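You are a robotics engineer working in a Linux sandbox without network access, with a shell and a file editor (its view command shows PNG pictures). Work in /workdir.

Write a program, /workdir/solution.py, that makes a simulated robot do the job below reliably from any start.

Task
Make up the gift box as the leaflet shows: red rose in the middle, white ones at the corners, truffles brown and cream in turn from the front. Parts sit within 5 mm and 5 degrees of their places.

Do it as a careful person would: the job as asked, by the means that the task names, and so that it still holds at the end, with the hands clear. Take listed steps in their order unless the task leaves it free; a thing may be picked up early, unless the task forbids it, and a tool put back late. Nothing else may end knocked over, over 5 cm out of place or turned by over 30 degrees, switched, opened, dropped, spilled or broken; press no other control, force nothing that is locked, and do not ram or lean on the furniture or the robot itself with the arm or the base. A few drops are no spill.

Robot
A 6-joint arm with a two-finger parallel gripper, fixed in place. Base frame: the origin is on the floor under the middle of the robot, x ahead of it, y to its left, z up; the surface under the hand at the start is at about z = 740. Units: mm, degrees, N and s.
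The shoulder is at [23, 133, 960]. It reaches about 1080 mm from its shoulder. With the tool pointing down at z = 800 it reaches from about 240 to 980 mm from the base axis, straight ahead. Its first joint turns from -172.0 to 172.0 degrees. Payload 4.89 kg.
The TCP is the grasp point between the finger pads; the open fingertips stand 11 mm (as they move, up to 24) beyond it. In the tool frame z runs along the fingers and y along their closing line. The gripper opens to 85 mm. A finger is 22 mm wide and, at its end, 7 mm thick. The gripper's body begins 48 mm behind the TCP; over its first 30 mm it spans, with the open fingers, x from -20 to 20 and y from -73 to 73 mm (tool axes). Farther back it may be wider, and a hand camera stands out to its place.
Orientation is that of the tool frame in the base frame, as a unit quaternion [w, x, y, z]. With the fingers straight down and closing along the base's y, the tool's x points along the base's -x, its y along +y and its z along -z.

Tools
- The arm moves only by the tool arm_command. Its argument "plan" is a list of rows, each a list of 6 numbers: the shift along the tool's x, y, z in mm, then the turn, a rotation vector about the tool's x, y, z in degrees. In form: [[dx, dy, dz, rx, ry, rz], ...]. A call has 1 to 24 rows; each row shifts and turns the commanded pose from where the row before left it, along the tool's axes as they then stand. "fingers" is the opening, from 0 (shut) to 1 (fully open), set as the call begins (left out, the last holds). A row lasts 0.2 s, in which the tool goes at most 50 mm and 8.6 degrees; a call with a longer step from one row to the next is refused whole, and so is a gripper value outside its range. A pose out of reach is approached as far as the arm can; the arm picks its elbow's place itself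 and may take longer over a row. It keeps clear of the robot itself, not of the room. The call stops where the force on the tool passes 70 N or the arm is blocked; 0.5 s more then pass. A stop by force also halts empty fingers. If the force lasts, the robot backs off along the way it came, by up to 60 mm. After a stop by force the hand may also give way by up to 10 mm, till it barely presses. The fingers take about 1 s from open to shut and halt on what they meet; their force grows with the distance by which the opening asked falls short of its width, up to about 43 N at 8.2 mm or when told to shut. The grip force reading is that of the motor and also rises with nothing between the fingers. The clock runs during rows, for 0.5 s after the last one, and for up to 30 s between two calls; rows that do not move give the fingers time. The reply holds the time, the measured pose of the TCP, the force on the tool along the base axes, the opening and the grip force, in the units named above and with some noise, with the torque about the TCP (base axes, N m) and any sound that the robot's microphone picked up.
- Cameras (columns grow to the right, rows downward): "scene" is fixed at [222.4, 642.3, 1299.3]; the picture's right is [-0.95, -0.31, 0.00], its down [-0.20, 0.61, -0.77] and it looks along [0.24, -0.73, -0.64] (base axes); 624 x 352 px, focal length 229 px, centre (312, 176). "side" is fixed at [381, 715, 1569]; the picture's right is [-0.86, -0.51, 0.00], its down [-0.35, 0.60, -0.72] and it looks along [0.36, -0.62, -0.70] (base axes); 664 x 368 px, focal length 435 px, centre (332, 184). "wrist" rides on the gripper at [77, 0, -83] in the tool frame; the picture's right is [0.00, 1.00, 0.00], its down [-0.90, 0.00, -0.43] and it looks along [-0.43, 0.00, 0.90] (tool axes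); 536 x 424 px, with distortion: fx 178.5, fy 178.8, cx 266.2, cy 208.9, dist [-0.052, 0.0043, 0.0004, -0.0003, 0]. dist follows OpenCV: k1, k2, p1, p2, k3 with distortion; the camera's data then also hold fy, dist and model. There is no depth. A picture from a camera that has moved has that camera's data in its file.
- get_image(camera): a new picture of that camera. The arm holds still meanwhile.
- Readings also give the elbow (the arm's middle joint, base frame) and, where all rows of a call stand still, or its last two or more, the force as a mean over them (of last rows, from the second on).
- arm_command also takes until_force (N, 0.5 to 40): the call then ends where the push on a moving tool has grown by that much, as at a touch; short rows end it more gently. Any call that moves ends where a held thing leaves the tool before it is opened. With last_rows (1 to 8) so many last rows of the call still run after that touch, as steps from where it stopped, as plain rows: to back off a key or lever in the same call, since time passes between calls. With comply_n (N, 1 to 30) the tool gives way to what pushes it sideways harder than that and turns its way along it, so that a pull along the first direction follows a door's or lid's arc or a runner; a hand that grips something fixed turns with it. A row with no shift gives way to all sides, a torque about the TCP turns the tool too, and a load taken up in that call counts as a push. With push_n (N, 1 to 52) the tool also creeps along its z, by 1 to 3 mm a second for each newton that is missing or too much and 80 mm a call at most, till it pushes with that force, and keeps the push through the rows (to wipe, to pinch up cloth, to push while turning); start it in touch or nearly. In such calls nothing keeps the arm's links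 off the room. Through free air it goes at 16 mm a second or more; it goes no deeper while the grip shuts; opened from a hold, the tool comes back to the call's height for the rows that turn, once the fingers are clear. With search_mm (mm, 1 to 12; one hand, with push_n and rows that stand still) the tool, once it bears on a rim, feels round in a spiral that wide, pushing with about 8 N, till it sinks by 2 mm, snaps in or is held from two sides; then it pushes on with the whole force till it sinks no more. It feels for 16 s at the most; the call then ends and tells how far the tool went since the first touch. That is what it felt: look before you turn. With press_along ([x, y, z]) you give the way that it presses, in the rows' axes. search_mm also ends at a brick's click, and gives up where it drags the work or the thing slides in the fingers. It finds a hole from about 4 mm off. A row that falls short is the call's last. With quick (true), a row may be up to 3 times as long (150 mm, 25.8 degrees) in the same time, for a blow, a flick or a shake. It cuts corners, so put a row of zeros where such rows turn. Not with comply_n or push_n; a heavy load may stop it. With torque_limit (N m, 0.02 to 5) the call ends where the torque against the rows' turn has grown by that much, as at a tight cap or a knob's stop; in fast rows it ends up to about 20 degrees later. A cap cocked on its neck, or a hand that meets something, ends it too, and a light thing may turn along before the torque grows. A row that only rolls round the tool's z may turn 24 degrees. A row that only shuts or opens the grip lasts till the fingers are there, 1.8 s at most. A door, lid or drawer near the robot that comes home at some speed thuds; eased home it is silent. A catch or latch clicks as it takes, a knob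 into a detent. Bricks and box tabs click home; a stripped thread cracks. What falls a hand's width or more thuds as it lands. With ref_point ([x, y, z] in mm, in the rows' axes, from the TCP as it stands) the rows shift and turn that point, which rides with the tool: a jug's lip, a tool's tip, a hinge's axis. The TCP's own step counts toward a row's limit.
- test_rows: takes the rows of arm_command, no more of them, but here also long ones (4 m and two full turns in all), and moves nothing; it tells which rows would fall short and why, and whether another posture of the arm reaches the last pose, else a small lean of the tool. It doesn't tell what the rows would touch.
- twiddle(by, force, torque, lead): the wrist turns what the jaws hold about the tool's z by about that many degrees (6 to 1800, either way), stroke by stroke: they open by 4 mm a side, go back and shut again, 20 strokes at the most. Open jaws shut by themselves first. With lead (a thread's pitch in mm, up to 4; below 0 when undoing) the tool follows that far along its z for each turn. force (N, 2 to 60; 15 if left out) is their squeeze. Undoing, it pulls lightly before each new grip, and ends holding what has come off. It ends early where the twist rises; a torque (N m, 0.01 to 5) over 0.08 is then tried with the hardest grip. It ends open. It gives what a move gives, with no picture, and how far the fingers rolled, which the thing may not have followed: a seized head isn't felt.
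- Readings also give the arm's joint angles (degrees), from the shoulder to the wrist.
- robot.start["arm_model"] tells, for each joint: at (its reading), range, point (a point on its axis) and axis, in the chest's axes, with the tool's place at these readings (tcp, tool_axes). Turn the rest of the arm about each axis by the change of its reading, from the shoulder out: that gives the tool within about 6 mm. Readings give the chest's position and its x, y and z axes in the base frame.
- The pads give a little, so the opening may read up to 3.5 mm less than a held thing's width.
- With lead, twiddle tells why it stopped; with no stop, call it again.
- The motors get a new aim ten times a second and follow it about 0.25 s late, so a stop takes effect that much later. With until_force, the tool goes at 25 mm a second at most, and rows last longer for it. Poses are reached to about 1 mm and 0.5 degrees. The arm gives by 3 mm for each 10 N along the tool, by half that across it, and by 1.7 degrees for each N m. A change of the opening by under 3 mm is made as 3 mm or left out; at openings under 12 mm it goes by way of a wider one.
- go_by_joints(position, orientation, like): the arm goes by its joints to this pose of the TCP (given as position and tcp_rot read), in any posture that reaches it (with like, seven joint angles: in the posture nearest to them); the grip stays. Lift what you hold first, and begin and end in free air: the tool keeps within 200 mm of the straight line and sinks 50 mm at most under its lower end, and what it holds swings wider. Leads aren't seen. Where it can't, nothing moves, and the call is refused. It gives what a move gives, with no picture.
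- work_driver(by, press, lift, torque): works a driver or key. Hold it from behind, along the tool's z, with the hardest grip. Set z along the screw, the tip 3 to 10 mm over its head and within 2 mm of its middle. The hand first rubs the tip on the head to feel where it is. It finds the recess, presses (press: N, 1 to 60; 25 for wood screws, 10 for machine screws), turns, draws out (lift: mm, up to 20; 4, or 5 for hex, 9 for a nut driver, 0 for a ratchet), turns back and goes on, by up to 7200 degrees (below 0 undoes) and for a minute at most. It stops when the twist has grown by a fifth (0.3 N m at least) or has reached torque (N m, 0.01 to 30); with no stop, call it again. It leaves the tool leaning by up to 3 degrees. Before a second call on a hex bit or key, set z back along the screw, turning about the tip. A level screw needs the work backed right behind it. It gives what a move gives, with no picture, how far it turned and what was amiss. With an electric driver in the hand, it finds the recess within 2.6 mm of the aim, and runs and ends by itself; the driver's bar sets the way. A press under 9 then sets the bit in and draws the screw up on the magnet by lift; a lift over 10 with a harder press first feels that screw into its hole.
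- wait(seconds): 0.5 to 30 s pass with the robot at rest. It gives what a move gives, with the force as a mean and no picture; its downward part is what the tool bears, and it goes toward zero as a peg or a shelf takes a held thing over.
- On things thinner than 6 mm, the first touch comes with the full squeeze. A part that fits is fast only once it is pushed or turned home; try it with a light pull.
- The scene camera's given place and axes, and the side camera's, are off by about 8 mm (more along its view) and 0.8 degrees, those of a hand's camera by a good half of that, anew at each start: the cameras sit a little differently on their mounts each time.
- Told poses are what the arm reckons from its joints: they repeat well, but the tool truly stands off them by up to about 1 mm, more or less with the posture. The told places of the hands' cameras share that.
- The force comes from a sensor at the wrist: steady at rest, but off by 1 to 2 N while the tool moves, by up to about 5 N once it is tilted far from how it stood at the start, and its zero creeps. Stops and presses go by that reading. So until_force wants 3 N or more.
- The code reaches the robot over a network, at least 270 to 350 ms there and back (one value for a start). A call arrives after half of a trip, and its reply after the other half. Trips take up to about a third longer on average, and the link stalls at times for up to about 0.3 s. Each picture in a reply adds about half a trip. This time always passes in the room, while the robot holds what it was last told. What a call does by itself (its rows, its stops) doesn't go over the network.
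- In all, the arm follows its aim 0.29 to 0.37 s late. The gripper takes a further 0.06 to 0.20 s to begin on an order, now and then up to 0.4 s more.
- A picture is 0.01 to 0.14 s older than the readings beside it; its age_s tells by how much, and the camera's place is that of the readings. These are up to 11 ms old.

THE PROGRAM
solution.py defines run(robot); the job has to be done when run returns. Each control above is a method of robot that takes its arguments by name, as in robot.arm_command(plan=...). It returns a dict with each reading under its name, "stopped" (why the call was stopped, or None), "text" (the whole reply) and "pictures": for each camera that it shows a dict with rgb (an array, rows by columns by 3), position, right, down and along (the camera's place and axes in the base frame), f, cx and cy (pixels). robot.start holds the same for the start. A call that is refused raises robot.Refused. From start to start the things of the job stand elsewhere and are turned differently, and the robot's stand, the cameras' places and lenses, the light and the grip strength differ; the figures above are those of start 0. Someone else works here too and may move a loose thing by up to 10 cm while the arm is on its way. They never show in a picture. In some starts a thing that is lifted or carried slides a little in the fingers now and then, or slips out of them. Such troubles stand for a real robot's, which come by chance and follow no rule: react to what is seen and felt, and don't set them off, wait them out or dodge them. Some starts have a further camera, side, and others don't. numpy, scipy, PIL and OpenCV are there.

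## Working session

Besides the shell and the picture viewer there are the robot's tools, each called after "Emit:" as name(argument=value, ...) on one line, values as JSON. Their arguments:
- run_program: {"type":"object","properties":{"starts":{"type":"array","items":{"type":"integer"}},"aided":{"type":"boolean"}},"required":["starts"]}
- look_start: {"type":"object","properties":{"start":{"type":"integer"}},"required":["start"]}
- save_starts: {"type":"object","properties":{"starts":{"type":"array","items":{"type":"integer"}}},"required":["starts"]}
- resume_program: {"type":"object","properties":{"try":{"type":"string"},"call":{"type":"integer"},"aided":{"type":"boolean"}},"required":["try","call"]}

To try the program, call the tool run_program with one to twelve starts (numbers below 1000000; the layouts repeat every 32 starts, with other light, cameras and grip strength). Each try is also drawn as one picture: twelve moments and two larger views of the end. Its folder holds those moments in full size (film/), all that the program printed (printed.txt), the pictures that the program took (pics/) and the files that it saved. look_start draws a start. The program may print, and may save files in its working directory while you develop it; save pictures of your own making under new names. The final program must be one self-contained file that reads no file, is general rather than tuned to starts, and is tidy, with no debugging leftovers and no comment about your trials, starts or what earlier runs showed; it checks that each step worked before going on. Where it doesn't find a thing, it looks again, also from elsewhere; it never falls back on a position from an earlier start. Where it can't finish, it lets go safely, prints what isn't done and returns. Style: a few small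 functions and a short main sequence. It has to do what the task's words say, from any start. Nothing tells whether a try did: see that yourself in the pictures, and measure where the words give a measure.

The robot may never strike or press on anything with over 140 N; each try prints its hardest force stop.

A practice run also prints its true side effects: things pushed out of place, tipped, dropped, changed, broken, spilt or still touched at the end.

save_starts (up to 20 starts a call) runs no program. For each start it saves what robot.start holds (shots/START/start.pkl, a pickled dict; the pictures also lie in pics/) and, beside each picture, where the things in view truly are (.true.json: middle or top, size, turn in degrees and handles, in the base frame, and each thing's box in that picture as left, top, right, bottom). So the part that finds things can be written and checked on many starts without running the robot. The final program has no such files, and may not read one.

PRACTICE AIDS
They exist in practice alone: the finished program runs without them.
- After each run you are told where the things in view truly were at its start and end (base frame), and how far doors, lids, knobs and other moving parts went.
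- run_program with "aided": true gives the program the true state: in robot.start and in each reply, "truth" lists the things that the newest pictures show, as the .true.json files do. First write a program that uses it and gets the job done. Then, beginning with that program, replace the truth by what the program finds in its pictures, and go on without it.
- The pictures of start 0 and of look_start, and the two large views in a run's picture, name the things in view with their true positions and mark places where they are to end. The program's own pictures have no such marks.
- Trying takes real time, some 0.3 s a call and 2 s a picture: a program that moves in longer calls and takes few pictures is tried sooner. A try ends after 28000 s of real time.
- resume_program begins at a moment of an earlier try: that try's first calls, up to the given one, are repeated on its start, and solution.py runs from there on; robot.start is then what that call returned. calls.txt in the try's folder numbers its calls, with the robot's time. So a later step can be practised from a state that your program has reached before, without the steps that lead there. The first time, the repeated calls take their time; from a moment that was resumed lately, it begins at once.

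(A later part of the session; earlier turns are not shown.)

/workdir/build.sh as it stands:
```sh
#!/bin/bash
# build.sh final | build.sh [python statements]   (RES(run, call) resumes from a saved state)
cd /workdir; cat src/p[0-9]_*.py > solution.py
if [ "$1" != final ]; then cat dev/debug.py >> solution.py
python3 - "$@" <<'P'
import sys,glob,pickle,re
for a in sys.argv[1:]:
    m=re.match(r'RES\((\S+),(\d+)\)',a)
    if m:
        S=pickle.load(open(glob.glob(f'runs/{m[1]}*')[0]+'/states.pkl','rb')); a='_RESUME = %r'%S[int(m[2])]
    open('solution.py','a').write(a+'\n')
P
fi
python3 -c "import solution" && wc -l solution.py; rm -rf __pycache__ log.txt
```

```bash
cd /workdir && cat src/p7_job.py
```

```text
# ---------------------------------------------------------------- the job

class Job:
    def __init__(self, robot):
        self.arm = Arm(robot)
        self.bench = Bench(self.arm)
        self.todo = leaflet()
        self.origin = None      # the hand's pose as it took the held part
        self.misses = []        # where the hand failed to get hold of a part

    @property
    def parts(self):
        return [step.part for step in self.todo]

    def setback(self, pose):
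        """The cost of trying again where the hand has failed."""
        return 8 * sum(norm(at(pose) - place) < 20 for place in self.misses)

    def plan_grip(self, step, sighting):
        """The hand's best pose on a part: clear of other things, upright and with little left to turn."""
        part, obstacles, plans = step.part, self.bench.obstacles(but=sighting.pose), []
        for turn in (0, 180) if part.shape.period < 360 else (0,):
            pose = sighting.pose @ flat(yaw=turn)
            for rank, grip in enumerate(part.grips):
                upright = pose @ part.grasp(grip)
                goal = shifted(leaned(shifted(upright, UP * 45)), -UP * 45)
                lean = norm(coordinates(goal)[4:])
                twists = np.array([twist(goal), twist(self.bench.place(step) @ part.grasp(grip))])
                if reachable(goal) and lean <= (15 if isinstance(part.shape, Head) else 2) and max(abs(twists)) < 165:
                    room = min(clearance(goal, part.opening, obstacles), 12)
                    cost = rank + lean - room + np.ptp(twists) / 60 + self.setback(goal)
                    plans.append((cost, len(plans), goal, pose))
        return min(plans)[2:] if plans else (None, None)

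    def hemmed_in(self, sighting, goal):
        """Whether the fingers lack room beside a foam bar. The more often they have failed, the more they need."""
        room = min(clearance(goal, BAR.opening, self.bench.obstacles(but=sighting.pose)), 12)
        return sighting.shape is FOAM and room < self.setback(goal) / 2 - 2

    def pull(self, part, pose, distance=70, spread=30):
        """Draws a part nearer, or aside where there's more room, with the fingertips of the leaning hand."""
        arm, top = self.arm, carry(pose, UP * part.shape.top)
        away = hard_way(hand(top + UP * 65, 0))
        outline, others = carry(pose, part.shape.points) - top, self.bench.obstacles(but=pose) - top
        ways = (-distance * unit(away + turn) for turn in sorted(np.linspace(-spread, spread, 9), key=abs))
        way = max(ways, key=lambda way: min(cdist((outline + way)[:, :2], others[:, :2]).min(), 22))
        far_edge = (outline @ unit(away))[abs(outline @ unit(away + 90)) < 8].max()

        def tips(reach, lean, height):
            axes = hand(top, heading(top) + 150, -lean * unit(away + 90))[:3, :3]
            return frame(top + reach * unit(away) + UP * height - fingertip(0) * axes[:, 2], axes)

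        for reach in [far_edge + 14] * int(far_edge < distance - 25) + [20, 10, 0, -10, -20]:
            for lean in range(30, 56, 4):
                if reachable(tips(reach, lean, 26)) and reachable(tips(reach, lean, -12)):
                    arm.grip(0)
                    arm.travel(tips(reach - 40, lean, 80))
                    arm.go(tips(reach, lean, 26))
                    height = arm.lower(tips(reach, lean, -12), step=2, force=3) - 13.5
                    arm.go(tips(reach, lean, height), shifted(tips(reach, lean, height), way), step=10)
                    return arm.go(shifted(tips(reach - 30, lean, 80), way))
        raise Trouble(f'the {part.name} lies out of reach')

    def take(self, step):
        arm, bench, part = self.arm, self.bench, step.part
        for _ in range(7):
            sighting = bench.locate(part, self.parts)
            goal, pose = self.plan_grip(step, sighting)
            if goal is None and part.block:
                self.pull(part, sighting.pose)
            elif goal is not None and self.hemmed_in(sighting, goal):
                self.pull(part, sighting.pose, 35, 110)
            else:
                break
        sighting.failures += 1
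        if goal is None:
            raise Trouble(f'the {part.name} stays out of reach')
        on_part = inv(pose) @ goal
        arm.grip(part.opening)
        arm.travel(shifted(goal, UP * 45))
        pose, support = sighting.shape.fit(arm.look(), pose)
        if support < .55:
            raise Trouble(f'the {part.name} is no longer there')
        if arm.enter(pose @ on_part, part.depth) > 4 or not arm.seize(part.closing_for(arm.strength), part.width):
            self.misses.append(at(goal))
            arm.release(part.opening - arm.gap)
            raise Trouble(f'the grip missed the {part.name}')
        bench.loose.remove(sighting)
        bench.note_beside(sighting, self.parts)
        arm.load, self.origin = inv(on_part), pose @ on_part
        arm.rise(part.lift - part.foot if part.block else 45, step=15)

    def see_stem(self):
        """Updates a rose's pose in the hand from where its stem ends, seen against the bright stand."""
        arm, views = self.arm, []
        for height in (70, 125, 180):
            arm.travel(leaned(shifted(self.origin, UP * height)))
            views.append(arm.look())
            tip = stem_end(views[-2:], flat(z=arm.load[2, 3])) if len(views) > 1 else None
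            if tip is not None:
                arm.load = frame(tip, Rotation.align_vectors(-tip, arm.load[:3, 2])[0].as_matrix() @ arm.load[:3, :3])
                return
        raise Trouble("the rose's stem is not in sight")

    def hover(self, step):
        """Brings the held part over its place and looks at that. Tells whether it's still under the part."""
        arm, bench, part = self.arm, self.bench, step.part
        place = bench.place(step)
        for lift in (part.lift, part.lift + 110):
            goal = shifted(place, UP * (TABLE + lift - place[2, 3])) @ inv(arm.load)
            arm.travel(leaned(goal), cruise=goal[2, 3])
            view = arm.look()
            view.cover(part.shape.corners(view.tool @ arm.load))
            if bench.see_box(view):
                if step.base and step.base.part is not LINER:
                    bench.see_built(view, step.base)
                return apart(at(place), at(bench.place(step))) < 15
        raise Trouble('the box is not where it was')

    def put(self, step):
        arm, part = self.arm, step.part
        for shift in ((0, 0), (.5, .5), (-.5, -.5), (1, -1), (-1, 1)):
            if isinstance(part.shape, Head):
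                self.see_stem()
            if not (self.hover(step) or self.hover(step)):
                raise Trouble('the box keeps moving')
            place = self.bench.place(step)
            goal = place @ flat(*shift, part.drop or -2) @ inv(arm.load)
            if step.way:
                way = [place @ inv(step.place) @ pose @ inv(arm.load) for pose in step.way]
                arm.go(way[0], step=10)
                arm.settle(way[0])
                if not arm.move(*way[1:], goal, step=2.5, until_force=8):
                    arm.rise(45, step=10)
                    break
                return arm.release(part.release)
            arm.go(shifted(goal, UP * min(arm.pose[2, 3] - goal[2, 3], part.sink + 70)), step=20)
            if arm.enter(goal, part.sink + 2) < part.short:
                return arm.release(part.release)
            arm.rise(20, step=10)
        raise Trouble(f'the {part.name} does not go in')

    def straighten(self, step):
        """Stands up the card, which has play in its slot: takes hold of it, lifts it a little and sets it down."""
        arm, part = self.arm, step.part
        goal = self.bench.place(step) @ part.grasp(part.grips[0])
        arm.grip(part.opening)
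        arm.travel(shifted(goal, UP * 45))
        if arm.enter(goal, part.depth) < 4 and arm.seize(part.closing, part.width):
            arm.rise(2.5, step=1)
            arm.lower(shifted(goal, -2 * UP), step=1, force=3)
        arm.release(part.release)

    def put_back(self, part):
        self.arm.travel(shifted(self.origin, UP * 60))
        self.arm.enter(self.origin, 45)
        self.arm.release(part.release)

    def stands_ready(self, step, middle):
        """Whether a fallen part stands so that it can be taken as usual. If so, it counts as loose again."""
        bench, part, pose = self.bench, step.part, middle @ inv(step.part.block.middle)
        shape, foot = (part.shape, part.foot) if bench.on_table(pose) else (part.boxed, FLOOR)
        level = abs(middle[2, 0]) < .07 and middle[2, 2] > .96 and abs(pose[2, 3] - TABLE - foot) < 7
        if not level or not (bench.on_table(pose) or part is DIVIDER and apart(at(pose), at(bench.box)) < 25):
            return False
        sighting = Sighting(shape, flat(*at(middle)[:2], TABLE + foot, yaw_of(pose)), 1, failures=-2)
        bench.loose.append(sighting)
        if bench.confirm(sighting):
            goal = self.plan_grip(step, sighting)[0]
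            if goal is None or clearance(goal, part.opening, bench.obstacles(but=sighting.pose)) > 3:
                return True
            bench.loose.remove(sighting)
        return False

    def lift(self, part, middle):
        """Picks a fallen part up however it lies, by a hold that hasn't failed before."""
        arm, steps = self.arm, np.arange(-160, 161, 8)
        if part is DIVIDER and abs(middle[2, 2]) < .2:      # a board that seems nearly flat is pinched as if it were
            middle = middle @ frame(axes=rot(X * np.degrees(np.arctan(middle[2, 2] / middle[2, 1]))))
        ground = flat(*at(middle)[:2], TABLE - 10 + FLOOR * (not self.bench.on_table(middle)))
        obstacles = np.vstack([self.bench.obstacles(), carry(ground, list(product(steps, steps, [0])))])

        def cost(hold):
            pose = middle @ hold.start
            return hold.cost + effort(pose, hold.opening, obstacles) + self.setback(pose)

        hold = min(part.holds(), key=cost)
        if cost(hold) == np.inf:
            return self.pull(part, middle @ inv(part.block.middle))
        goal = middle @ hold.start
        arm.grip(hold.opening)
        arm.travel(goal @ flat(z=-45))
        if part is INSERT:      # its wells leave the fingers little play
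            pose, support = part.shape.fit(arm.look(), middle @ inv(part.block.middle), LOOSE)
            goal = pose @ part.block.middle @ hold.start if support > .6 else goal
            arm.go(goal @ flat(z=-30), step=10)
        if not arm.move(goal, step=3, until_force=4):
            arm.go(arm.pose @ flat(z=min(fingertip(hold.opening) - fingertip(hold.width) + 1.5, -1)))
        left = (inv(arm.pose) @ goal)[2, 3]
        if left > 14 or not arm.seize(max(hold.width - 10, 0), hold.width):
            self.misses.append(at(goal))
            arm.release(hold.opening - arm.gap)
            raise Trouble(f'the grip missed the fallen {part.name}')
        arm.load = flat(z=left) @ inv(part.block.middle @ hold.end)
        arm.rise(60, step=10)

    def set_down(self, part):
        """Sets a held part down upright, or so that it comes a step nearer to that. Gives the spot.

        A block held by its top and bottom is tipped over. A board held by its edges is laid across a corner of the
        box, where the fingers get at its faces.
        """
        arm, bench, block = self.arm, self.bench, part.block
        on_block = inv(arm.load @ block.middle)
        roll = 90 * round(np.degrees(np.arctan2(on_block[1, 2], -on_block[2, 2])) / 90)
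        if part is not DIVIDER:
            roll -= np.clip(roll, -55, 55)
            places = [bench.last[TRAY] @ flat(yaw=yaw) for yaw in (0, 90, 180, 270)]
        else:
            place = flat(-94, 57, BOX.top, 45) if roll % 180 else flat(z=FLOOR)
            places = [bench.box @ place @ flat(yaw=yaw) for yaw in (0, 180)]
        turned, obstacles = frame(axes=rot(-X * roll)), bench.obstacles()
        turned[2, 3] = -carry(turned, block.corners)[:, 2].min()
        goal = min((place @ turned @ on_block for place in places), key=lambda p: effort(p, arm.gap + 10, obstacles))
        arm.travel(leaned(shifted(goal, UP * 65)))
        arm.lower(shifted(goal, -UP * 15), step=3, force=3)
        spot = at(arm.pose @ inv(on_block))
        arm.release(10)
        return spot

    def inspect(self, step):
        """Checks from above that a part sits in its place. The card's top only stands out from the front."""
        bench, part = self.bench, step.part
        for height in (200, 250):
            view = self.arm.look_at(carry(bench.place(step), [-135 * (part is CARD), 0, part.shape.top]), height)
            if bench.see_box(view) and part is CARD:
                bench.see_built(view, step.base, LYING)
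            pose, support = part.boxed.fit(view, bench.place(step), LOOSE, (6, 4, 2.5, 1.5), least=.2)
            if support > .55 and bench.accept(step, pose):
                if part is not LINER:
                    bench.see_built(view, step, LYING)
                return True
        return False

    def retrieve(self, step, middle):
        """Gives None if a part that has gone astray stands ready to be taken, else lifts it and gives its spot."""
        if self.stands_ready(step, middle):
            return None
        self.lift(step.part, middle)
        return at(middle)

    def install(self, step):
        """Puts one part in its place, and gets it back where it goes astray. Tells whether it's seen to sit there."""
        arm, part, spot, placed = self.arm, step.part, None, False
        for attempt in range(24 if part.block else 12):
            try:
                if arm.load is not None and part.block:
                    spot = self.set_down(part)
                elif spot is None:
                    if arm.load is None:
                        self.take(step)
                    self.put(step)
                    spot, placed = at(self.bench.place(step)), True
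                elif apart(spot, at(self.bench.place(step))) < 25 and self.inspect(step):
                    return True
                elif part.block:
                    middle = self.bench.hunt(part, spot)
                    if part.block.topsy and self.bench.accept(step, middle @ inv(part.block.middle)):
                        return True
                    spot = self.retrieve(step, middle)
                elif placed and part is CARD and attempt < 10:
                    self.straighten(step)
                elif placed:
                    return False
                else:
                    spot = None
            except Trouble as trouble:
                print(f'{part.name}: {trouble}')
                spot = getattr(trouble, 'spot', spot)
        raise Trouble(f'the {part.name} could not be put in its place')

    def let_go(self):
        """Puts down whatever the hand still holds, and takes the hand clear."""
        try:
            if self.arm.load is not None:
                part = self.todo[0].part
                self.set_down(part) if part.block else self.put_back(part)
            self.arm.rise(100)
        except Trouble as trouble:
            print(f'While letting go, {trouble}.')


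def run(robot):
    job, unsure = Job(robot), []
    try:
        job.bench.calibrate()
        job.bench.survey(job.parts)
        while job.todo:
            if not job.install(job.todo[0]):
                unsure.append(job.todo[0].part.name)
            job.todo.pop(0)
    except (Trouble, robot.Refused) as trouble:
        print(f'Stopped, because {trouble}. Not done:', ', '.join(part.name for part in job.parts))
    job.let_go()
    if unsure:
        print('Put in, but not seen to sit right:', ', '.join(unsure))
    elif not job.todo:
        print('The gift box is made up.')
```

Emit:
resume_program(try="050_start271", call=138)

```text
start 271: the program ran to its end; ended at 458 s after 58 calls; force stops 0; side effects: none; picture: runs/051_start271/film.png
truly, at the start (base frame, mm): wooden gift box middle [851.0, -13.0, 770.0], turned -87.0 degrees; plywood divider middle [677.0, 13.0, 771.0], turned 13.0 degrees; plastic liner middle [691.0, -285.0, 758.0], turned -98.0 degrees; foam bar middle [903.0, -200.0, 762.0], turned -2.0 degrees; foam bar middle [904.0, -283.0, 762.0], turned -4.0 degrees; foam bar middle [942.0, -503.0, 762.0], turned 91.0 degrees; short rose middle [834.0, 383.0, 795.0], turned -102.0 degrees; short rose middle [908.0, 369.0, 795.0], turned -62.0 degrees; short rose middle [729.0, 251.0, 795.0], turned -22.0 degrees; short rose middle [802.0, 237.0, 795.0], turned 18.0 degrees; short rose middle [878.0, 218.0, 795.0], turned 58.0 degrees; short rose middle [757.0, 399.0, 795.0], turned 98.0 degrees; short rose middle [890.0, 294.0, 795.0], turned 138.0 degrees; short rose middle [743.0, 324.0, 795.0], turned 178.0 degrees; short rose middle [817.0, 308.0, 795.0], turned -142.0 degrees; truffle insert middle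 [739.0, -495.0, 765.0], turned -154.0 degrees
truly, at the end (base frame, mm): wooden gift box middle [851.0, -13.0, 770.0], turned -87.0 degrees; plywood divider middle [854.0, -70.0, 773.0], turned 93.0 degrees; plastic liner middle [847.0, 25.0, 766.0], turned -87.0 degrees; foam bar middle [848.0, 24.0, 774.0], turned 93.0 degrees; foam bar middle [794.0, 21.0, 774.0], turned 93.0 degrees; foam bar middle [904.0, 28.0, 774.0], turned 93.0 degrees; short rose middle [834.0, 383.0, 795.0], turned -102.0 degrees; short rose middle [908.0, 369.0, 795.0], turned -62.0 degrees; short rose middle [729.0, 251.0, 795.0], turned -22.0 degrees; short rose middle [802.0, 237.0, 795.0], turned 18.0 degrees; short rose middle [878.0, 218.0, 795.0], turned 58.0 degrees; short rose middle [757.0, 399.0, 795.0], turned 98.0 degrees; short rose middle [890.0, 294.0, 795.0], turned 138.0 degrees; short rose middle [743.0, 324.0, 795.0], turned 178.0 degrees; short rose middle [817.0, 308.0, 795.0], turned -142.0 degrees; truffle insert middle [857.0, -108.0, 773.0], turned -87.0 degrees
[57] Stopped, because dev stop. Not done:;
```

```bash
cd /workdir && cat src/p1_geometry.py src/p4_arm.py src/p5_parts.py
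```

```text
"""Makes up the gift box in the leaflet's order: divider, liner, foam bars, insert, truffles, card and roses.

The wrist camera is first calibrated on the box. Each part is then found again just before it's taken, lowered into
its place until it's felt to arrive, and checked from above. A part that slips from the fingers is looked for and
picked up again.
"""
from dataclasses import dataclass, replace
from itertools import combinations, product

import cv2
import numpy as np
from scipy import ndimage
from scipy.spatial.distance import cdist
from scipy.spatial.transform import Rotation

# ---------------------------------------------------------------- geometry (mm, degrees)

X, Y, UP = np.eye(3)
TABLE = 740
inv = np.linalg.inv
norm = np.linalg.norm


def rot(vector):
    return Rotation.from_rotvec(vector, degrees=True).as_matrix()


def rotvec(matrix):
    return Rotation.from_matrix(matrix).as_rotvec(degrees=True)


def unit(angle):
    return np.array([np.cos(np.radians(angle)), np.sin(np.radians(angle)), 0])


def heading(vector):
    return np.degrees(np.arctan2(vector[1], vector[0]))


def wrap(angle, period=360):
    return (angle + period / 2) % period - period / 2


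def frame(position=(0, 0, 0), axes=np.eye(3)):
    pose = np.eye(4)
    pose[:3, :3], pose[:3, 3] = axes, position
    return pose


def flat(x=0, y=0, z=0, yaw=0):
    return frame((x, y, z), rot(UP * yaw))


def nudge(six):
    return frame(six[:3], rot(six[3:]))


def shifted(pose, vector):
    return frame(at(pose) + vector, pose[:3, :3])


def at(pose):
    return pose[:3, 3]


def yaw_of(pose):
    return heading(pose[:3, 0])


def carry(pose, points):
    return np.asarray(points, float) @ pose[:3, :3].T + at(pose)


def apart(a, b):
    """Distance of two points, seen from above."""
    return norm(np.subtract(a[:2], b[:2]))


# ---------------------------------------------------------------- the arm

AXIS = np.array([60., 0, 960])      # the first joint, at the shoulder's height
MAST = 107                          # how far that joint turns before the arm meets its mast
CAMERA = np.array([77., 0, -82])    # in the tool frame
GRIPPER = [[12, y, 26] for y in (-16, 16)] + [[22, y, -45] for y in (-75, 75)]    # its outline when shut
CRUISE = TABLE + 225                # the TCP's height at which a load clears everything


class Trouble(Exception):
    """A step didn't go as it should."""


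class Astray(Trouble):
    """A part is neither in the hand nor in its place, but somewhere near a spot."""

    def __init__(self, text, spot):
        super().__init__(text)
        self.spot = spot


def hand(position, yaw, lean=(0, 0, 0)):
    """A pose of the TCP with the fingers down, closing across yaw, and the camera behind them."""
    return frame(position, rot(lean) @ rot(UP * yaw) @ np.diag([-1., 1, -1]))


def posture(pose):
    """The first joint's angle at a pose, and the span from the shoulder to the forearm's end."""
    wrist = at(pose) - 242 * pose[:3, 2] - AXIS
    bearing = heading(wrist) - np.degrees(np.arcsin(134 / max(norm(wrist[:2]), 134)))
    side = unit(bearing + 90)
    link = np.cross(side, pose[:3, 2])
    return bearing, norm(wrist - 134 * side + 100 * link / norm(link))


def reachable(pose):
    """Within the arm's length, and short of the mast behind it."""
    bearing, span = posture(pose)
    return abs(bearing) < MAST and span < 808


def hard_way(pose):
    """The heading in which a pose lies out of reach: outward, or round towards the mast."""
    bearing = posture(pose)[0]
    return heading(at(pose) - AXIS) + 90 * np.sign(bearing) * (abs(bearing) >= MAST)


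def leaned(pose):
    """The pose with the least lean that the arm needs to get there."""
    axis = -unit(hard_way(pose) + 90)
    poses = (frame(at(pose), rot(angle * axis) @ pose[:3, :3]) for angle in range(45))
    return next((p for p in poses if reachable(p)), pose)


def coordinates(pose):
    """Position, yaw and lean, with the yaw counted so that the last joint stays in its range."""
    axis = np.cross(-UP, pose[:3, 2])
    lean = np.degrees(axis / np.sinc(np.arccos(np.clip(-pose[2, 2], -1, 1)) / np.pi))
    bearing = posture(pose)[0]
    return np.r_[at(pose), bearing + wrap(heading(-rot(-lean) @ pose[:3, 0]) - bearing), lean]


def twist(pose):
    """About the last joint's angle at a pose."""
    return posture(pose)[0] - coordinates(pose)[3]


def clearance(pose, gap, points):
    """The least distance from the hand to things that stand up to these points."""
    x, y, z = carry(inv(pose), points).T
    up = fingertip(gap) - z
    half_width = np.minimum(gap / 2 + np.interp(up, [6, 8, 38, 60], [7, 12.5, 12.5, 40]), 75)
    half_depth = np.interp(-z, [30, 48, 78, 80], [11, 20, 20, 40])
    to_fingers = np.maximum.reduce([abs(x) - half_depth, abs(y) - half_width, -up])
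    to_camera = np.maximum(np.hypot(x - CAMERA[0], y) - 32, z - CAMERA[2] - 22)
    return np.minimum(to_fingers, to_camera).min()


def effort(pose, gap, points):
    """How awkward a pose of the hand is, by its lean, the wrist's twist and the lack of room."""
    lean, turn = norm(coordinates(pose)[4:]), abs(twist(pose))
    if lean > 66 or turn > 165 or not all(reachable(p) and posture(p)[1] > 300 for p in (pose, pose @ flat(z=-45))):
        return np.inf
    return lean / 12 + turn / 60 - min(clearance(pose, gap, points), 12)


class Arm:
    def __init__(self, robot):
        self.robot, self.mount, self.gains = robot, np.eye(4), np.ones(3)
        self.offsets = []       # of the TCP's place, as the camera's data give it, from its readings
        self.load = None        # the held part's pose in the hand
        self.strength = 0       # the hardest squeeze so far
        self.read(robot.start)

    def read(self, reply):
        self.reading = frame(reply['position'], Rotation.from_quat(np.roll(reply['tcp_rot'], -1)).as_matrix())
        self.pose = shifted(self.reading, np.mean(self.offsets or [0], axis=0))
        self.gap, self.squeeze = reply['finger_gap'], reply['grasp_force']
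        self.strength = max(self.strength, self.squeeze)
        if self.load is not None and not self.holding:      # the part may only have shifted to a narrower place
            load, self.load = self.load, None
            if not self.tighten():
                raise Astray('the part slipped out of the fingers', at(self.pose @ load))
            self.load = load
        return reply

    @property
    def holding(self):
        return self.gap > .8 and self.squeeze > 1.5

    def move(self, *goals, step=42, **options):
        """Goes straight through the goals. Tells whether nothing stopped it."""
        marks, path = [coordinates(p) for p in (self.pose, *goals)], [self.pose]
        for a, b in zip(marks, marks[1:]):
            turn = abs(b[3] - a[3]) + norm(b[4:] - a[4:])
            count = int(np.ceil(max(norm(b[:3] - a[:3]) / step, turn / 8)))
            path += [hand(q[:3], q[3], q[4:]) for q in np.linspace(a, b, count + 1)[1:]]
        rows = [np.r_[at(d), rotvec(d[:3, :3])].tolist() for d in (inv(a) @ b for a, b in zip(path, path[1:]))]
        for i in range(0, len(rows), 24):
            stopped = self.read(self.robot.arm_command(plan=rows[i:i + 24], **options))['stopped']
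            if stopped:     # a part that only shifts in the fingers stops the call too
                return 'left the tool' in stopped and len(goals) == 1 and self.move(*goals, step=step, **options)
        return True

    def go(self, *goals, **options):
        """A move through free air, which has to arrive."""
        if not self.move(*goals, **options) or norm(at(self.pose) - at(goals[-1])) > 12:
            raise Trouble('the arm fell short of its goal')

    def travel(self, goal, cruise=CRUISE):
        """Up to a safe height, across and down to the goal. Long ways keep to the nearer end's radius."""
        distance = apart(at(self.pose), at(goal))
        if distance < 25 and abs(twist(goal) - twist(self.pose)) < 25:
            return self.go(goal)
        way = [shifted(p, UP * max(cruise - p[2, 3], 0)) for p in (self.pose, goal)]
        near, far = sorted(way, key=lambda p: norm(at(p)[:2]))
        excess = norm(at(far)[:2]) - norm(at(near)[:2])
        if excess > 60 and distance > excess + 60:
            way.insert(1, shifted(far, -excess * unit(posture(far)[0])))
        self.go(*map(leaned, way), goal)

    def settle(self, goal):
        """Takes up what a move has left over."""
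        for _ in range(3):
            error = inv(self.pose) @ goal
            if norm(at(error)[:2]) < .5 and norm(at(error)) < 1.5 and norm(rotvec(error[:3, :3])) < .3:
                return
            self.go(goal, step=10)

    def lower(self, goal, step=5, force=4):
        """Goes slowly until it touches something. Gives the height that is left."""
        self.move(goal, step=step, until_force=force)
        return self.pose[2, 3] - goal[2, 3]

    def enter(self, goal, depth):
        """Lines up over an opening that deep and goes in until it touches. Gives the height that is left."""
        entry = shifted(goal, UP * (depth + 5))
        if self.lower(entry, step=3) < 2:
            self.settle(entry)
            self.lower(goal, step=np.clip(depth / 14, 1, 2.5))
        return self.pose[2, 3] - goal[2, 3]

    def rise(self, height, step=42):
        self.go(leaned(shifted(self.pose, UP * height)), step=step)

    def grip(self, gap):
        self.read(self.robot.arm_command(plan=[[0.] * 6], fingers=gap / 85))

    def tighten(self):
        self.grip(max(self.gap - 5, 0))
        return self.holding

    def seize(self, gap, width):
        """Closes to an opening. Tells whether the fingers then hold a thing of about that width."""
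        self.grip(gap)
        return (self.holding or gap > 0 and self.tighten()) and abs(self.gap - width) < 2 + width / 6

    def release(self, by):
        self.load = None
        self.grip(min(self.gap + by, 85))
        self.go(leaned(self.pose @ flat(z=-40)), step=15)

    def look(self):
        picture = self.robot.get_image(camera='wrist')['pictures']['wrist']
        self.offsets.append(picture['position'] - carry(self.reading, CAMERA))
        self.pose = shifted(self.reading, self.offsets[-1])
        return View(picture, self.pose, self.gap, self.mount, self.gains)

    def look_at(self, point, height, yaw=None, off=5, lean=0):
        """A picture from over a point, or from as near as the arm gets. The point lies off degrees ahead."""
        if yaw is None:
            yaw = heading(point) + np.clip(wrap(coordinates(self.pose)[3] - heading(point)), -160, 140)
        axes = hand(point, yaw, lean * unit(yaw))[:3, :3]
        pose = frame(point - axes @ (height * rot(-off * Y)[:, 2] + CAMERA), axes)
        while not reachable(pose):
            pose = shifted(pose, -5 * unit(hard_way(pose)))
        self.travel(pose)
        return self.look()


# ---------------------------------------------------------------- the parts and the leaflet's steps
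# The box's x runs to the right and its y to the back, as seen from its label.

WELLS = (-65.6, -26.8, 12.1, 50.9)      # along the insert, from the front
SLOT = 80.4                             # the card's place along the insert
ROWS = (-56, 0, 56)                     # the roses' grid
FLOOR = 8                               # the box's

BOX = Shape(rectangle(268, 194, 60, wall=60) + rectangle(252, 178, 60, way=-1)[::2], 60, (0, 0, 1), 'white')
PLATE = Shape(rectangle(230, 60, 4), 4, (0, 0, 1), 'white')
BOARD = Shape(rectangle(6, 175, 50), 50, (0, 1, 0), 'wood', inset=3, grain=2)
TRAY = Shape(rectangle(168, 174, 36, wall=36, corner=9), 36, (-1, 0, .8), 'black', twins=(flat(yaw=90),))
RIM = Shape(rectangle(168, 174, 36, corner=9, sides=(-X, Y, -Y)), 36, (-.33, -.33, -.33), 'black')
HOLES = [probe for x in ROWS for probe in circle(9, 43, -1, (x, 0), 8)]
FOAM = Shape(rectangle(159, 54, 44, wall=44) + HOLES, 44, (-.8, 1, -.2), 'green')
CUPS = [probe for y in WELLS for probe in circle(29, 38, -1, (0, y))]
GOLD = Shape(edge([28.5, -8, 38], X, 152, 38) + edge([-28.5, -8, 38], -X, 152, 38)
             + edge([0, -87, 38], -Y, 50, 38) + edge([0, 87, 50], Y, 50, 50)
             + edge([0, SLOT - 1.6, 50], Y, 50) + edge([0, SLOT + 1.6, 50], -Y, 50) + CUPS,
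             38, (0, 1, -1), 'gold', period=360, inset=2.5, twins=(flat(y=WELLS[0] + WELLS[3], yaw=180),))
PAPER = Strip(rectangle(2, 55, 60), 60, None, 'pale', period=360, grain=.7)
HOLDER = [[x, y, 13.5] for x in range(-13, 48, 10) for y in range(-50, 51, 10)]     # its top, from the card in it


@dataclass(eq=False)
class Part:
    name: str
    shape: Shape
    foot: float             # its height over the table while it waits
    grips: list             # (x, y, yaw) of the hand on it
    depth: float            # of the fingertips below its top
    width: float            # between the fingers
    opening: float          # to take it
    closing: float          # the opening to ask for, which sets the squeeze
    release: float          # how far the fingers open to let go
    sink: float             # how far the hand takes it down into the box or the part that takes it
    short: float            # how far short of that it may be felt to stop
    drop: float = 0         # how far it then slides by itself, where there's no room for the fingers
    lift: float = 100       # its height over the table while it's carried
    play: float = 5         # how far its top may be seen off its place
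    boxed: Shape = None     # how it looks in the box, if different
    beside: tuple = ()      # a shape next to which it waits, and the places there
    block: Block = None     # its bulk, to find and lift it after a fall

    def __post_init__(self):
        self.boxed = self.boxed or self.shape

    def grasp(self, grip):
        """The hand's pose on the part."""
        return hand([*grip[:2], self.shape.top - self.depth + fingertip(self.width)], grip[2])

    def closing_for(self, strength):
        """A rose is easily crushed, so strong fingers close less far on it."""
        return self.closing + isinstance(self.shape, Head) * (strength - 22) / 12.5

    def holds(self):
        """All ways to hold its block, the usual ones among them."""
        usual = (inv(self.block.middle) @ self.grasp(grip) for grip in self.grips)
        return [*self.block.holds(), *(Hold(pose, pose, self.width, self.opening, -8) for pose in usual)]


def truffle(name, channel, colour, x):
    ring = Shape(circle(14.6, 30) + circle(9.6, 30, -1), 30, channel, colour, 1, spots=circle(4, 30), grain=1)
    return Part(name, ring, 3.5, [(0, 0, 90)], 16.5, 25.6, 38, 21, 6, sink=13, short=4, drop=3.5, lift=120,
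                beside=(PLATE, flat(x), flat(-x)))


def rose(colour, yaw, closing):
    head = Head(circle(50, 92, wall=25), 92, None, colour, spots=circle(10, 92) + circle(22, 92), grain=1.5)
    return Part(colour + ' rose', head, 5, [(0, 0, yaw)], 28, 34, 52, closing, 8, sink=45, short=15, lift=130)


DIVIDER = Part('divider', BOARD, 6, [(0, 0, 90)], 25, 6, 20, 0, 8, sink=52, short=20,
               boxed=replace(BOARD, channel=(1, 0, -1)), block=Block((175, 6, 50), 90))
LINER = Part('liner', TRAY, 0, [(82.6, 0, 90), (-82.6, 0, 90), (0, -85.6, 0), (0, 85.6, 0)], 17, 2.8, 20, 0, 11,
             sink=20, short=4, drop=32, play=8, boxed=RIM, block=Block((168, 174, 36), hollow=True))
BAR = Part('foam bar', FOAM, 0, [(0, 0, 0)], 17, 47.6, 62, 44, 10, sink=25, short=4, drop=23,
           boxed=replace(FOAM, edges=rectangle(159, 54, 44, sides=(X, -X)) + HOLES), block=Block((159, 54, 44), 0, HOLES))
INSERT = Part('insert', GOLD, 0, [(0, -7.35, 180), (0, -7.35, 0)], 14, 16.4, 30, 0, 11, sink=52, short=20,
              block=Block((174, 57, 38), 90, CUPS, topsy=False))
CARD = Part('card', PAPER, 6.5, [(0, 0, 90), (0, 0, -90)], 20, 1.6, 20, 0, 12, sink=12, short=10, lift=120, play=2.5,
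            boxed=Shape(edge([.8, 0, 60], X, 50), 60, (0, 0, 1), 'pale', inset=3),
            beside=(BOARD, flat(-33)))
BROWN = truffle('brown truffle', (1, 0, -.8), 'brown', 29)
CREAM = truffle('cream truffle', (0, -.5, -.5), 'pale', 87)
RED, WHITE, PINK = rose('red', 2, 29.8), rose('white', 7, 30.2), rose('pink', -3, 28.7)


@dataclass(eq=False)
class Step:
    part: Part
    place: np.ndarray       # on its base
    base: 'Step' = None     # the step whose part takes it; the box if None
    way: tuple = ()         # poses on its base through which it goes in, if not straight down


def tuck(row):
    """A bar's way into the loose liner: the left end dips in and draws the liner up to it, then the right follows."""
    marks = (4, .95, 62, 8), (4, .95, 40, 8), (-4.2, .95, 40, 8), (-4.2, .95, 27, 0), (1.5, 1, 27, 0)
    return [nudge([x, share * row, z, 0, -tilt, 0]) for x, share, z, tilt in marks]


def leaflet():
    liner, insert = Step(LINER, flat(-38.3, 0, FLOOR)), Step(INSERT, flat(95, 0, FLOOR))
    bars = {row: Step(BAR, flat(0, row, 4), liner, tuck(row)) for row in sorted(ROWS, key=abs, reverse=True)}
    truffles = [Step(part, flat(0, y, 22), insert) for part, y in zip((BROWN, CREAM, BROWN, CREAM), WELLS)]
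    card = Step(CARD, flat(-1.2, SLOT, 38, 90), insert)
    roses = [Step(part, flat(x, 0, -1, 45), bars[row]) for off_middle, part in ((0, RED), (2, WHITE), (1, PINK))
             for row in ROWS[::-1] for x in ROWS if np.count_nonzero([x, row]) == off_middle]
    return [Step(DIVIDER, flat(56, 0, FLOOR)), liner, *bars.values(), insert, *truffles, card, *roses]
```

```bash
cd /workdir && cut -c1-200 runs/051_start271/log.txt | head -70; cat src/p6_bench.py
```

```text
[0 0s] INSTALL foam bar
[2 332s]     search green [[(962.1 -196.3 740.0 y-3.7) 0.97] [(906.3 -192.7 740.0 y-3.7) 0.40] [(1018.1 -199.8 740.0 y-3.6) 0.39]]
[4 333s]     search green [[(962.0 -196.7 740.0 y-3.6) 0.99] [(1017.9 -200.3 740.0 y-3.8) 0.42] [(989.5 -198.4 740.0 y-3.7) 0.37]]
[4 333s]   plan_grip foam bar green(962.0 -196.7 740.0 y-3.6)1.00 -> [None None] 
[4 333s] PULL foam bar (962.0 -196.7 740.0 y-3.6)
[5 336s]    grip 0.0 -> 0.0 f25.4 F[0.3, -0.4, -0.7]
[5 336s]    lean goal (930.5 -189.8 885.0 y-45.2 t30.0) tw -161
[9 350s]    STOP stopped in row 14: the force on the tool changed by as much   [969.1, -197.3, 809.5] [-0.4, 0.0, 0.3] [-0.01, -0.11, 0.02] 0.0
[13 357s]     search green [[(906.0 -208.7 740.0 y-5.0) 0.93] [(849.9 -203.9 740.0 y-4.8) 0.53] [(878.1 -206.2 740.0 y-4.9) 0.35]]
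[15 359s]     search green [[(905.7 -208.5 740.0 y-5.0) 0.94] [(850.0 -203.7 740.0 y-4.8) 0.40] [(961.2 -213.3 740.0 y-5.1) 0.36]]
[15 359s]   plan_grip foam bar green(905.7 -208.5 740.0 y-5.0)1.00 -> [(905.7 -208.5 788.5 y-5.0) (905.7 -208.5 740.0 y175.0)] 
[16 362s]    grip 62.0 -> 61.9 f0.0 F[0.4, 0.4, -0.2]
[19 373s]     fit green by (-0.4 -0.3 0.0 y-0.1) 0.89
[22 382s]   enter (906.2 -208.2 788.5 y-5.1) 17 -> -0.65 
[23 384s]    grip 44.0 -> 47.2 f17.2 F[0.0, 0.4, 2.4]
[24 386s] PUT foam bar
[26 390s]     fit white by (-0.2 -0.0 0.0 y0.1) 0.99
[30 400s]    grip 57.2 -> 58.0 f0.1 F[0.4, 0.0, -0.7]
[31 402s] INSPECT foam bar
[33 404s]     fit white by (0.1 -0.0 0.0 y-0.1) 0.94
[33 404s]     fit green by (0.2 -1.1 0.8 y-0.2 t1.7) 0.97
[33 404s]     fit green by (0.9 -0.9 0.0 y-0.6) 0.89
[33 404s]   see_built v foam bar [4. 4. 0. 0. 0. 4.] -> True (-37.4 -0.9 12.0 y-0.6)
[33 404s] INSTALL insert
[35 409s]     search gold [[(739.4 -495.5 740.0 y-153.8) 0.92] [(739.4 -495.5 740.0 y-153.8) 0.91] [(732.9 -482.3 740.0 y26.2) 0.49]]
[35 409s]   plan_grip insert gold(739.4 -495.5 740.0 y-153.8)1.00 -> [(736.2 -488.9 788.2 y-153.8) (739.4 -495.5 740.0 y-153.8)] 
[36 412s]    grip 30.0 -> 30.1 f0.0 F[0.5, 0.3, -0.6]
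[38 417s]     fit gold by (0.1 0.1 0.0 y-0.1) 0.90
[43 429s]    STOP stopped in row 20: the force on the tool changed by as much   [735.2, -488.4, 789.0] [0.8, 0.4, -0.1] [-0.03, 0.12, 0.0] 30.1
[43 429s]   enter (736.1 -489.0 788.2 y-153.9) 14 -> 1.07 
[44 431s]    grip 0.0 -> 16.4 f34.7 F[-0.3, 0.8, 2.2]
[45 433s] PUT insert
[47 436s]     fit white by (-0.0 -0.4 0.0 y0.0) 1.00
[53 450s]    STOP stopped in row 24: the force on the tool changed by as much   [849.1, -107.6, 798.1] [0.0, 0.4, -0.3] [-0.05, 0.0, 0.01] 16.4
[53 450s]   enter (848.9 -109.6 794.2 y-86.6) 54 -> 4.16 
[54 451s]    grip 27.4 -> 27.5 f0.1 F[0.2, 0.2, -0.6]
[55 453s] INSPECT insert
[57 455s]     fit white by (0.1 0.0 0.0 y0.1) 1.00
[57 455s]     fit gold by (0.1 0.5 -1.9 y-0.2 t1.1) 0.92
[57 455s]     fit gold by (-0.4 0.1 0.0 y-0.2) 0.90
[57 455s]   see_built v insert [4. 4. 0. 0. 0. 4.] -> True (94.6 0.1 8.0 y-0.2)
[57 455s] PRINT Stopped, because dev stop. Not done: brown truffle, cream truffle, brown truffle, cream truffle, card, red rose, white rose, white rose, white rose, white rose, pink rose, pink rose, p
[58 457s] END real 73 s
# ---------------------------------------------------------------- finding things

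@dataclass(eq=False)
class Sighting:
    shape: Shape
    pose: np.ndarray
    support: float
    failures: int = 0       # of the hand to take the thing


class Bench:
    """What the camera has found: the box, the parts in it and the loose ones around it."""

    def __init__(self, arm):
        self.arm, self.box, self.built, self.loose = arm, None, {}, []
        self.last = {}          # for each shape, where one was last looked for
        self.roses = []         # where roses have been seen; they stand together

    def find_box(self):
        """Finds the box from high up, and a first guess at how the camera sits on the hand."""
        self.arm.mount, ahead = np.eye(4), heading(at(self.arm.pose if self.box is None else self.box))
        for turn in (0, -30, 30, -60, 60, 15, -15, 45, -45):
            spot = flat(*740 * unit(ahead + turn)[:2], TABLE)
            view = self.arm.look_at(at(spot), 430, ahead + turn)
            found = [f for z in (0, -18, 18) for f in BOX.search(view, shifted(spot, UP * z), 300, slack=FREE)]
            pose, support = max(found, key=lambda f: f[1], default=(None, 0))
            if support > .65:
                pose = pose @ flat(yaw=180 * (pose[:3, 1] @ at(pose) < 0))
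                self.arm.mount, self.box = calibrate([view], BOX, [pose])
                return
        raise Trouble('the box is not in sight')

    def calibrate(self):
        """Finds how the camera sits on the hand and its colour cast, from views all round the box."""
        for _ in range(3):
            self.find_box()
            views = []
            for height, yaw, lean, x in ((240, 90, 0, 0), (240, -90, 0, 0), (150, -45, -15, 0), (170, 0, 0, 50),
                                         (170, 0, 0, -50), (150, 45, 15, 0)):
                middle = carry(self.box, [x, 0, BOX.top])
                views.append(self.arm.look_at(middle, height, yaw_of(self.box) + 90 + yaw, lean=lean))
                found = BOX.search(views[-1], self.box, 25, 5, FREE)[:1] or [(self.box, 0)]
                self.arm.mount, self.box = calibrate(views, BOX, [self.box] * (len(views) - 1) + [found[0][0]])
                if min(BOX.fit(view, self.box, KNOWN)[1] for view in views) < .6:
                    break
            else:
                paint = [view.pixels(view.project(carry(self.box, BOX.patches))) for view in views]
                self.home, self.arm.gains = self.box, (PAINT / np.median(np.vstack(paint), axis=0)) ** 1.2
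                return
        raise Trouble('the views of the box disagree')

    def on_table(self, pose):
        """Whether a place is neither in the box nor on the leaflet behind it."""
        x, y, _ = abs(carry(inv(self.box), at(pose)))
        across, back, _ = carry(inv(self.home), at(pose))
        return (x > 134 or y > 97) and back < 135 + 1.2 * max(abs(across) - 150, 0)

    def survey(self, parts, radius=800, turn=0):
        """Looks over the whole table for these parts."""
        wanted = {part.shape: part.foot for part in parts if part.shape.grain > 1} | {PLATE: 0}
        self.loose = [s for s in self.loose if s.shape not in wanted]
        for offset in (27, 9, -9, -27, -45):
            azimuth = heading(at(self.home)) + offset + turn
            spot = radius * unit(azimuth) + UP * TABLE
            view = self.arm.look_at(spot, 390, azimuth - 90, off=0)
            for shape, foot in wanted.items():
                for pose, support in shape.search(view, frame(spot + UP * foot), 380, count=6):
                    if support > .6 and self.on_table(pose):
                        self.note(Sighting(shape, pose, support - apart(at(pose), spot) / 3000))
        roses = self.sightings(RED.shape, WHITE.shape, PINK.shape)
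        self.roses += [at(rose.pose) for rose in roses]
        self.loose = [s for s in self.loose if s not in roses or apart(at(s.pose), np.median(self.roses, axis=0)) < 250]
        for plate in self.sightings(PLATE)[:1]:
            self.note_beside(plate, parts)

    def note(self, new):
        same = [s for s in self.loose if s.shape is new.shape and apart(at(s.pose), at(new.pose)) < 35]
        self.loose = [s for s in self.loose if s not in same] + [max([new, *same], key=lambda s: s.support)]

    def sightings(self, *shapes):
        """The likeliest first, and among sure ones the nearest."""
        return sorted((s for s in self.loose if s.shape in shapes),
                      key=lambda s: (s.failures, -min(s.support, .75), norm(at(s.pose))))

    def look_closely(self, shape, pose, radius=130):
        """The pose of a thing that should be near this one, from straight above it; or None."""
        height = max(TABLE + 250 - pose[2, 3] - shape.top, 150)
        for rise in (0, 110):
            for _ in range(3):
                view = self.arm.look_at(carry(pose, UP * shape.top), height + rise)
                found = [p for p, support in shape.search(view, pose, radius)
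                         if support > .65 and self.on_table(p) == self.on_table(pose)]
                if not found:
                    break
                nearest = min(found, key=lambda p: apart(at(p), at(pose)) // 20)
                shift, pose, rise = apart(at(nearest), at(pose)), nearest, 0
                if shift < 12:
                    return pose
        return None

    def confirm(self, sighting):
        pose = self.look_closely(sighting.shape, sighting.pose)
        self.last[sighting.shape] = sighting.pose if pose is None else pose
        if pose is None:
            self.loose.remove(sighting)
        else:
            sighting.pose, sighting.support = pose, 1
        return pose is not None

    def locate(self, part, parts):
        """A fresh sighting of a part. Looks over the table again, from elsewhere, where it's missing."""
        for again in ((740, 9), (860, -9), None):
            for sighting in self.sightings(part.shape, part.boxed):
                if self.confirm(sighting):
                    return sighting
            if again:
                self.survey(parts, *again)
                self.note_around(part, 3 * again[1])
        if part.block and part.shape in self.last:
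            raise Astray(f'no {part.name} stands upright', at(self.last[part.shape]))
        raise Trouble(f'no {part.name} is in sight')

    def note_beside(self, sighting, parts):
        """Notes the parts that wait next to a thing, whose x is taken to point away from the robot."""
        base = sighting.pose @ flat(yaw=180 * (sighting.pose[:3, 0] @ at(sighting.pose) < 0))
        for part in parts:
            if part.beside[:1] == (sighting.shape,) and not self.sightings(part.shape):
                lift = UP * (TABLE + part.foot - base[2, 3])
                self.loose += [Sighting(part.shape, shifted(base @ spot, lift), 1) for spot in part.beside[1:]]

    def note_around(self, part, turn):
        """Notes guesses for a small part, which is easily missed from afar: among the roses, or near its last spot."""
        if isinstance(part.shape, Head) and self.roses:
            middle = frame(np.median(self.roses, axis=0))
        elif part.beside and part.shape in self.last:
            middle = self.last[part.shape]
        else:
            return
        guesses = (shifted(middle, 75 * unit(turn + angle)) for angle in (0, 120, 240))
        self.loose += [Sighting(part.shape, pose, .4) for pose in guesses if self.on_table(pose)]

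    def obstacles(self, but=None):
        """Points on the tops of all things but the one at this pose, and on the leaflet."""
        leaflet = [[x, 150 + .5 * z, z] for x in range(-260, 261, 20) for z in range(0, 261, 20)]
        loose = [carry(s.pose, s.shape.points) for s in self.loose if s.pose is not but and s.support > .7]
        loose += [carry(s.pose, HOLDER) for s in self.sightings(PAPER)]
        built = [carry(self.box @ pose, step.part.shape.points) for step, pose in self.built.items()]
        return np.vstack([carry(self.home, leaflet), carry(self.box, BOX.points), *loose, *built])

    def see_box(self, view):
        """Updates the box's pose from a view. Tells whether it was there."""
        for step, pose in self.built.items():
            if isinstance(step.part.shape, Head):
                view.cover(step.part.shape.corners(self.box @ pose))
        found = [BOX.fit(view, self.box, least=.2)]
        if found[0][1] < .75:
            found += BOX.search(view, self.box, 130, 45)
        pose, support = max(found, key=lambda f: f[1])
        if support > .6:
            self.box = pose
        return support > .6

    def see_built(self, view, step, slack=KNOWN):
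        for other, pose in self.built.items():
            if other.base is step:
                view.cover(other.part.shape.corners(self.box @ pose))
        pose, support = step.part.boxed.fit(view, self.box @ self.built[step], slack, least=.2)
        if support > .5:
            self.built[step] = inv(self.box) @ pose
        return support > .5

    def view_from_side(self, spot, turn, side, shape):
        """A picture of a spot on the table, without the hand and the known things of a shape."""
        yaw = heading(spot) + turn
        view = self.arm.look_at(np.r_[spot[:2], TABLE] + 130 * side * unit(yaw + 90), 300, yaw, off=7)
        view.cover(carry(view.tool, GRIPPER))
        others = [s.pose for s in self.sightings(shape) if s.support > .7]
        for pose in others + [self.box @ pose for step, pose in self.built.items() if step.part.shape is shape]:
            view.cover(shape.corners(pose))
        return view

    def hunt(self, part, spot):
        """The pose of the middle of a part that has fallen near a spot."""
        self.arm.rise(40)
        self.arm.grip(0)
        self.see_box(self.arm.look_at(carry(self.box, UP * BOX.top), 260))
        for turn in (45, 20, 70):
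            views = [self.view_from_side(spot, turn - back, side, part.shape)
                     for back, side in ((0, 1), (0, -1), (45, 0), (90, -1), (90, 1))]
            middle, score = part.block.find(views, part.shape.colour, self.box, spot)
            if score > .6 and apart(at(middle), spot) < 90:
                return middle
            spot = at(middle) if score > .6 else spot
        raise Trouble(f'the fallen {part.name} is not in sight')

    def place(self, step):
        """Where a step's part belongs, in the base frame."""
        return self.box @ self.built.get(step.base, np.eye(4)) @ step.place

    def accept(self, step, pose):
        """Counts a step's part as built if this pose of it is that of its place."""
        shape, error = step.part.shape, inv(self.place(step)) @ pose
        turn = rot(UP * (wrap(yaw_of(error), shape.period) - yaw_of(error))) @ error[:3, :3]
        if norm(carry(error, UP * shape.top)[:2]) < step.part.play and abs(error[2, 3]) < 6 and norm(rotvec(turn)) < 5:
            self.built[step] = inv(self.box) @ self.place(step)
        return step in self.built
```

```bash
cd /workdir && ./build.sh "RES(050_start271,160)" "_LAST=6"; grep -n INSTALL runs/050_start271/log.txt | cut -c1-150 | head -20; cat dev/debug.py
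```

```text
1442 solution.py
10:[25 81s] INSTALL divider
27:[46 135s] INSTALL liner
41:[67 177s] INSTALL foam bar
61:[96 235s] INSTALL foam bar
90:[138 328s] INSTALL foam bar


# ================= development logging
import pickle, time, traceback
np.set_printoptions(precision=1, suppress=True, linewidth=200)
_LOG = open('log.txt', 'w'); _PICS = {}; _STATE = dict(call=0, truth=None, t=0)
def say(*a):
    _LOG.write('[%d %.0fs] ' % (_STATE['call'], _STATE['t']) + ' '.join(str(x) for x in a) + '\n'); _LOG.flush()
def _p(T):
    if T is None: return 'None'
    tilt = np.degrees(np.arccos(min(1, abs(T[2, 2]))))
    return '(%.1f %.1f %.1f y%.1f%s)' % (*T[:3, 3], yaw_of(T), ' t%.1f' % tilt if tilt > .3 else '')
class _Robot:
    def __init__(s, r): s.r = r; s.start = r.start; s.Refused = r.Refused
    def arm_command(s, **k):
        _STATE['call'] += 1; r = s.r.arm_command(**k); _STATE['t'] = r['time']
        if r['stopped'] or 'sound' in r['text'] or 'thud' in r['text']: say('   STOP', (r['stopped'] or '')[:60], r['text'][r['text'].find('sound'):][:60] if 'sound' in r['text'] else '', r['position'], r['wrist_force'], r['moment'], r['finger_gap'])
        if 'fingers' in k: say('   grip %.1f -> %.1f f%.1f F%s' % (k['fingers'] * 85, r['finger_gap'], r['grasp_force'], r['wrist_force']))
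        return r
    def get_image(s, **k):
        _STATE['call'] += 1; r = s.r.get_image(**k); _STATE['truth'] = r.get('truth'); return r
_print = print
def print(*a):
    say('PRINT', *a); _STATE['n'] = _STATE.get('n', 0) + 1
    if _STATE['n'] < 9 or 'made up' in str(a[0]): _print('[%d]' % _STATE['call'], str(a[0])[:60], end='; ')
_look = Arm.look
def _lk(s):
    v = _look(s); j = _STATE['job']
    _PICS[_STATE['call']] = dict(gains=s.gains, tool=s.pose, gap=s.gap, mount=s.mount, truth=_STATE['truth'], box=j.bench.box, held=s.load,
                                 built=[(k.part.name, p) for k, p in j.bench.built.items()])
    return v
Arm.look = _lk
def _fmt(x):
    if isinstance(x, np.ndarray) and x.shape == (4, 4): return _p(x)
    if isinstance(x, (tuple, list)): return '[' + ' '.join(_fmt(y) for y in x[:3]) + ']'
    if isinstance(x, Shape): return x.colour
    if isinstance(x, Part): return x.name
    if isinstance(x, Step): return x.part.name
    if isinstance(x, Sighting): return x.shape.colour + _p(x.pose) + '%.2f' % x.support
    if isinstance(x, (float, np.floating)): return '%.2f' % x
    if isinstance(x, View): return 'v'
    return str(x)
def _wrap(cls, name, extra=None, pre=False):
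    if not hasattr(cls, name): return
    f = getattr(cls, name)
    def g(s, *a, **k):
        if pre: say(name.upper(), *map(_fmt, a))
        r = f(s, *a, **k)
        if not pre or extra: say(' ', name, *map(_fmt, a), '->', _fmt(r), extra(s, *a) if extra else '')
        return r
    setattr(cls, name, g)
def _wrapfit(cls):
    f = cls.fit; depth = [0]
    def g(s, view, pose, *a, **k):
        r = f(s, view, pose, *a, **k)
        if not _STATE.get('searching') and not (s is BOX and a and a[0] is KNOWN): say('    fit', s.colour, 'by', _p(inv(pose) @ r[0]), '%.2f' % r[1])
        return r
    cls.fit = g
    h = cls.search
    def k(s, *a, **kw):
        _STATE['searching'] = 1; r = h(s, *a, **kw); _STATE['searching'] = 0
        if a[2] < 290: say('    search', s.colour, _fmt(r))
        return r
    cls.search = k
_wrapfit(Shape); _wrapfit(Head); _wrapfit(Strip)
_wrap(Bench, 'find_box', lambda s: _p(s.box)); _wrap(Bench, 'calibrate', lambda s: _p(s.box) + str(at(s.arm.mount)) + str(rotvec(s.arm.mount[:3, :3])))
_wrap(Bench, 'survey', lambda s, *a: ' '.join(_fmt(x) for x in s.loose))
_wrap(Bench, 'see_built', lambda s, v, st, *a: _p(s.built.get(st)))
_wrap(Job, 'plan_grip'); _wrap(Job, 'see_stem', lambda s, *a: str(at(s.arm.load)))
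_wrap(Arm, 'enter'); 
for _n in ('install', 'pull', 'put', 'inspect', 'put_back', 'lift', 'set_down', 'straighten'): _wrap(Job, _n, pre=True)
_tv = Arm.travel
def _travel(s, goal, *a, **k):
    if norm(coordinates(goal)[4:]) > 20: say('   lean goal', _p(goal), 'tw %.0f' % twist(goal))
    return _tv(s, goal, *a, **k)
Arm.travel = _travel
_wrap(Bench, 'hunt', lambda s, p, *a: _tr(p)); _wrap(Job, 'stands_ready')
_ins = Job.install
_SHAPES = [BOX, PLATE] + [p.shape for p in (DIVIDER, LINER, BAR, INSERT, CARD, BROWN, CREAM, RED, WHITE, PINK)]
_SAVED = {}; _RESUME = None
def _dump(s):
    b = s.bench
    _SAVED[_STATE['call']] = pickle.dumps(dict(strength=s.arm.strength, gains=s.arm.gains, n=len(s.todo), mount=s.arm.mount, offsets=s.arm.offsets, box=b.box, home=b.home, built={s._all.index(k): p for k, p in b.built.items()},
        loose=[(_SHAPES.index(x.shape), x.pose, x.support) for x in b.loose], last={_SHAPES.index(k): p for k, p in b.last.items() if k in _SHAPES}))
    pickle.dump(_SAVED, open('states.pkl', 'wb'))
def _restore(s):
    r = pickle.loads(_RESUME); b = s.bench; s.arm.mount, s.arm.offsets, b.box, b.home = r['mount'], r['offsets'], r['box'], r['home']
    s.arm.gains = r.get('gains', np.ones(3)); s.arm.strength = r.get('strength', 35); s.arm.read(s.arm.robot.start); b.built = {s._all[i]: p for i, p in r['built'].items()}; b.loose = [Sighting(_SHAPES[i], p, q) for i, p, q in r['loose']]
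    b.last = {_SHAPES[i]: p for i, p in r.get('last', {}).items()}
    s.todo[:] = s._all[len(s._all) - r['n']:]
    b.calibrate = lambda: None; sv = b.survey
    def once(*a): b.survey = sv
    b.survey = once
def _inst(s, step):
    _dump(s)
    if len(s._all) - len(s.todo) >= _LAST: raise Trouble('dev stop')
    try: return _ins(s, step)
    except Trouble as t:
        if step.part.block: raise
        print('SKIP', t)
        if s.arm.load is not None: raise
Job.install = _inst
_init = Job.__init__
def _in(s, r):
    _STATE['job'] = s; _init(s, r); s._all = list(s.todo)
    if _RESUME: _restore(s)
_LAST = 99
Job.__init__ = _in
_run = run
def run(robot):
    t = time.time()
    try: _run(_Robot(robot))
    except Exception: say(traceback.format_exc()); _print(traceback.format_exc()[-300:])
    pickle.dump(_PICS, open('pics.pkl', 'wb')); say('END real %.0f s' % (time.time() - t))
def _tr(part):
    return [(np.round(t['centre']).tolist(), t['tilt']) for t in _STATE['truth'] or [] if part.name.split()[-1] in t['name']]
def _truth(name, p):
    return min([t for t in _STATE['truth'] if name in t['name']], key=lambda t: norm(np.array(t['centre']) - p))Traceback (most recent call last):
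  File "<stdin>", line 5, in <module>
KeyError: 160
```

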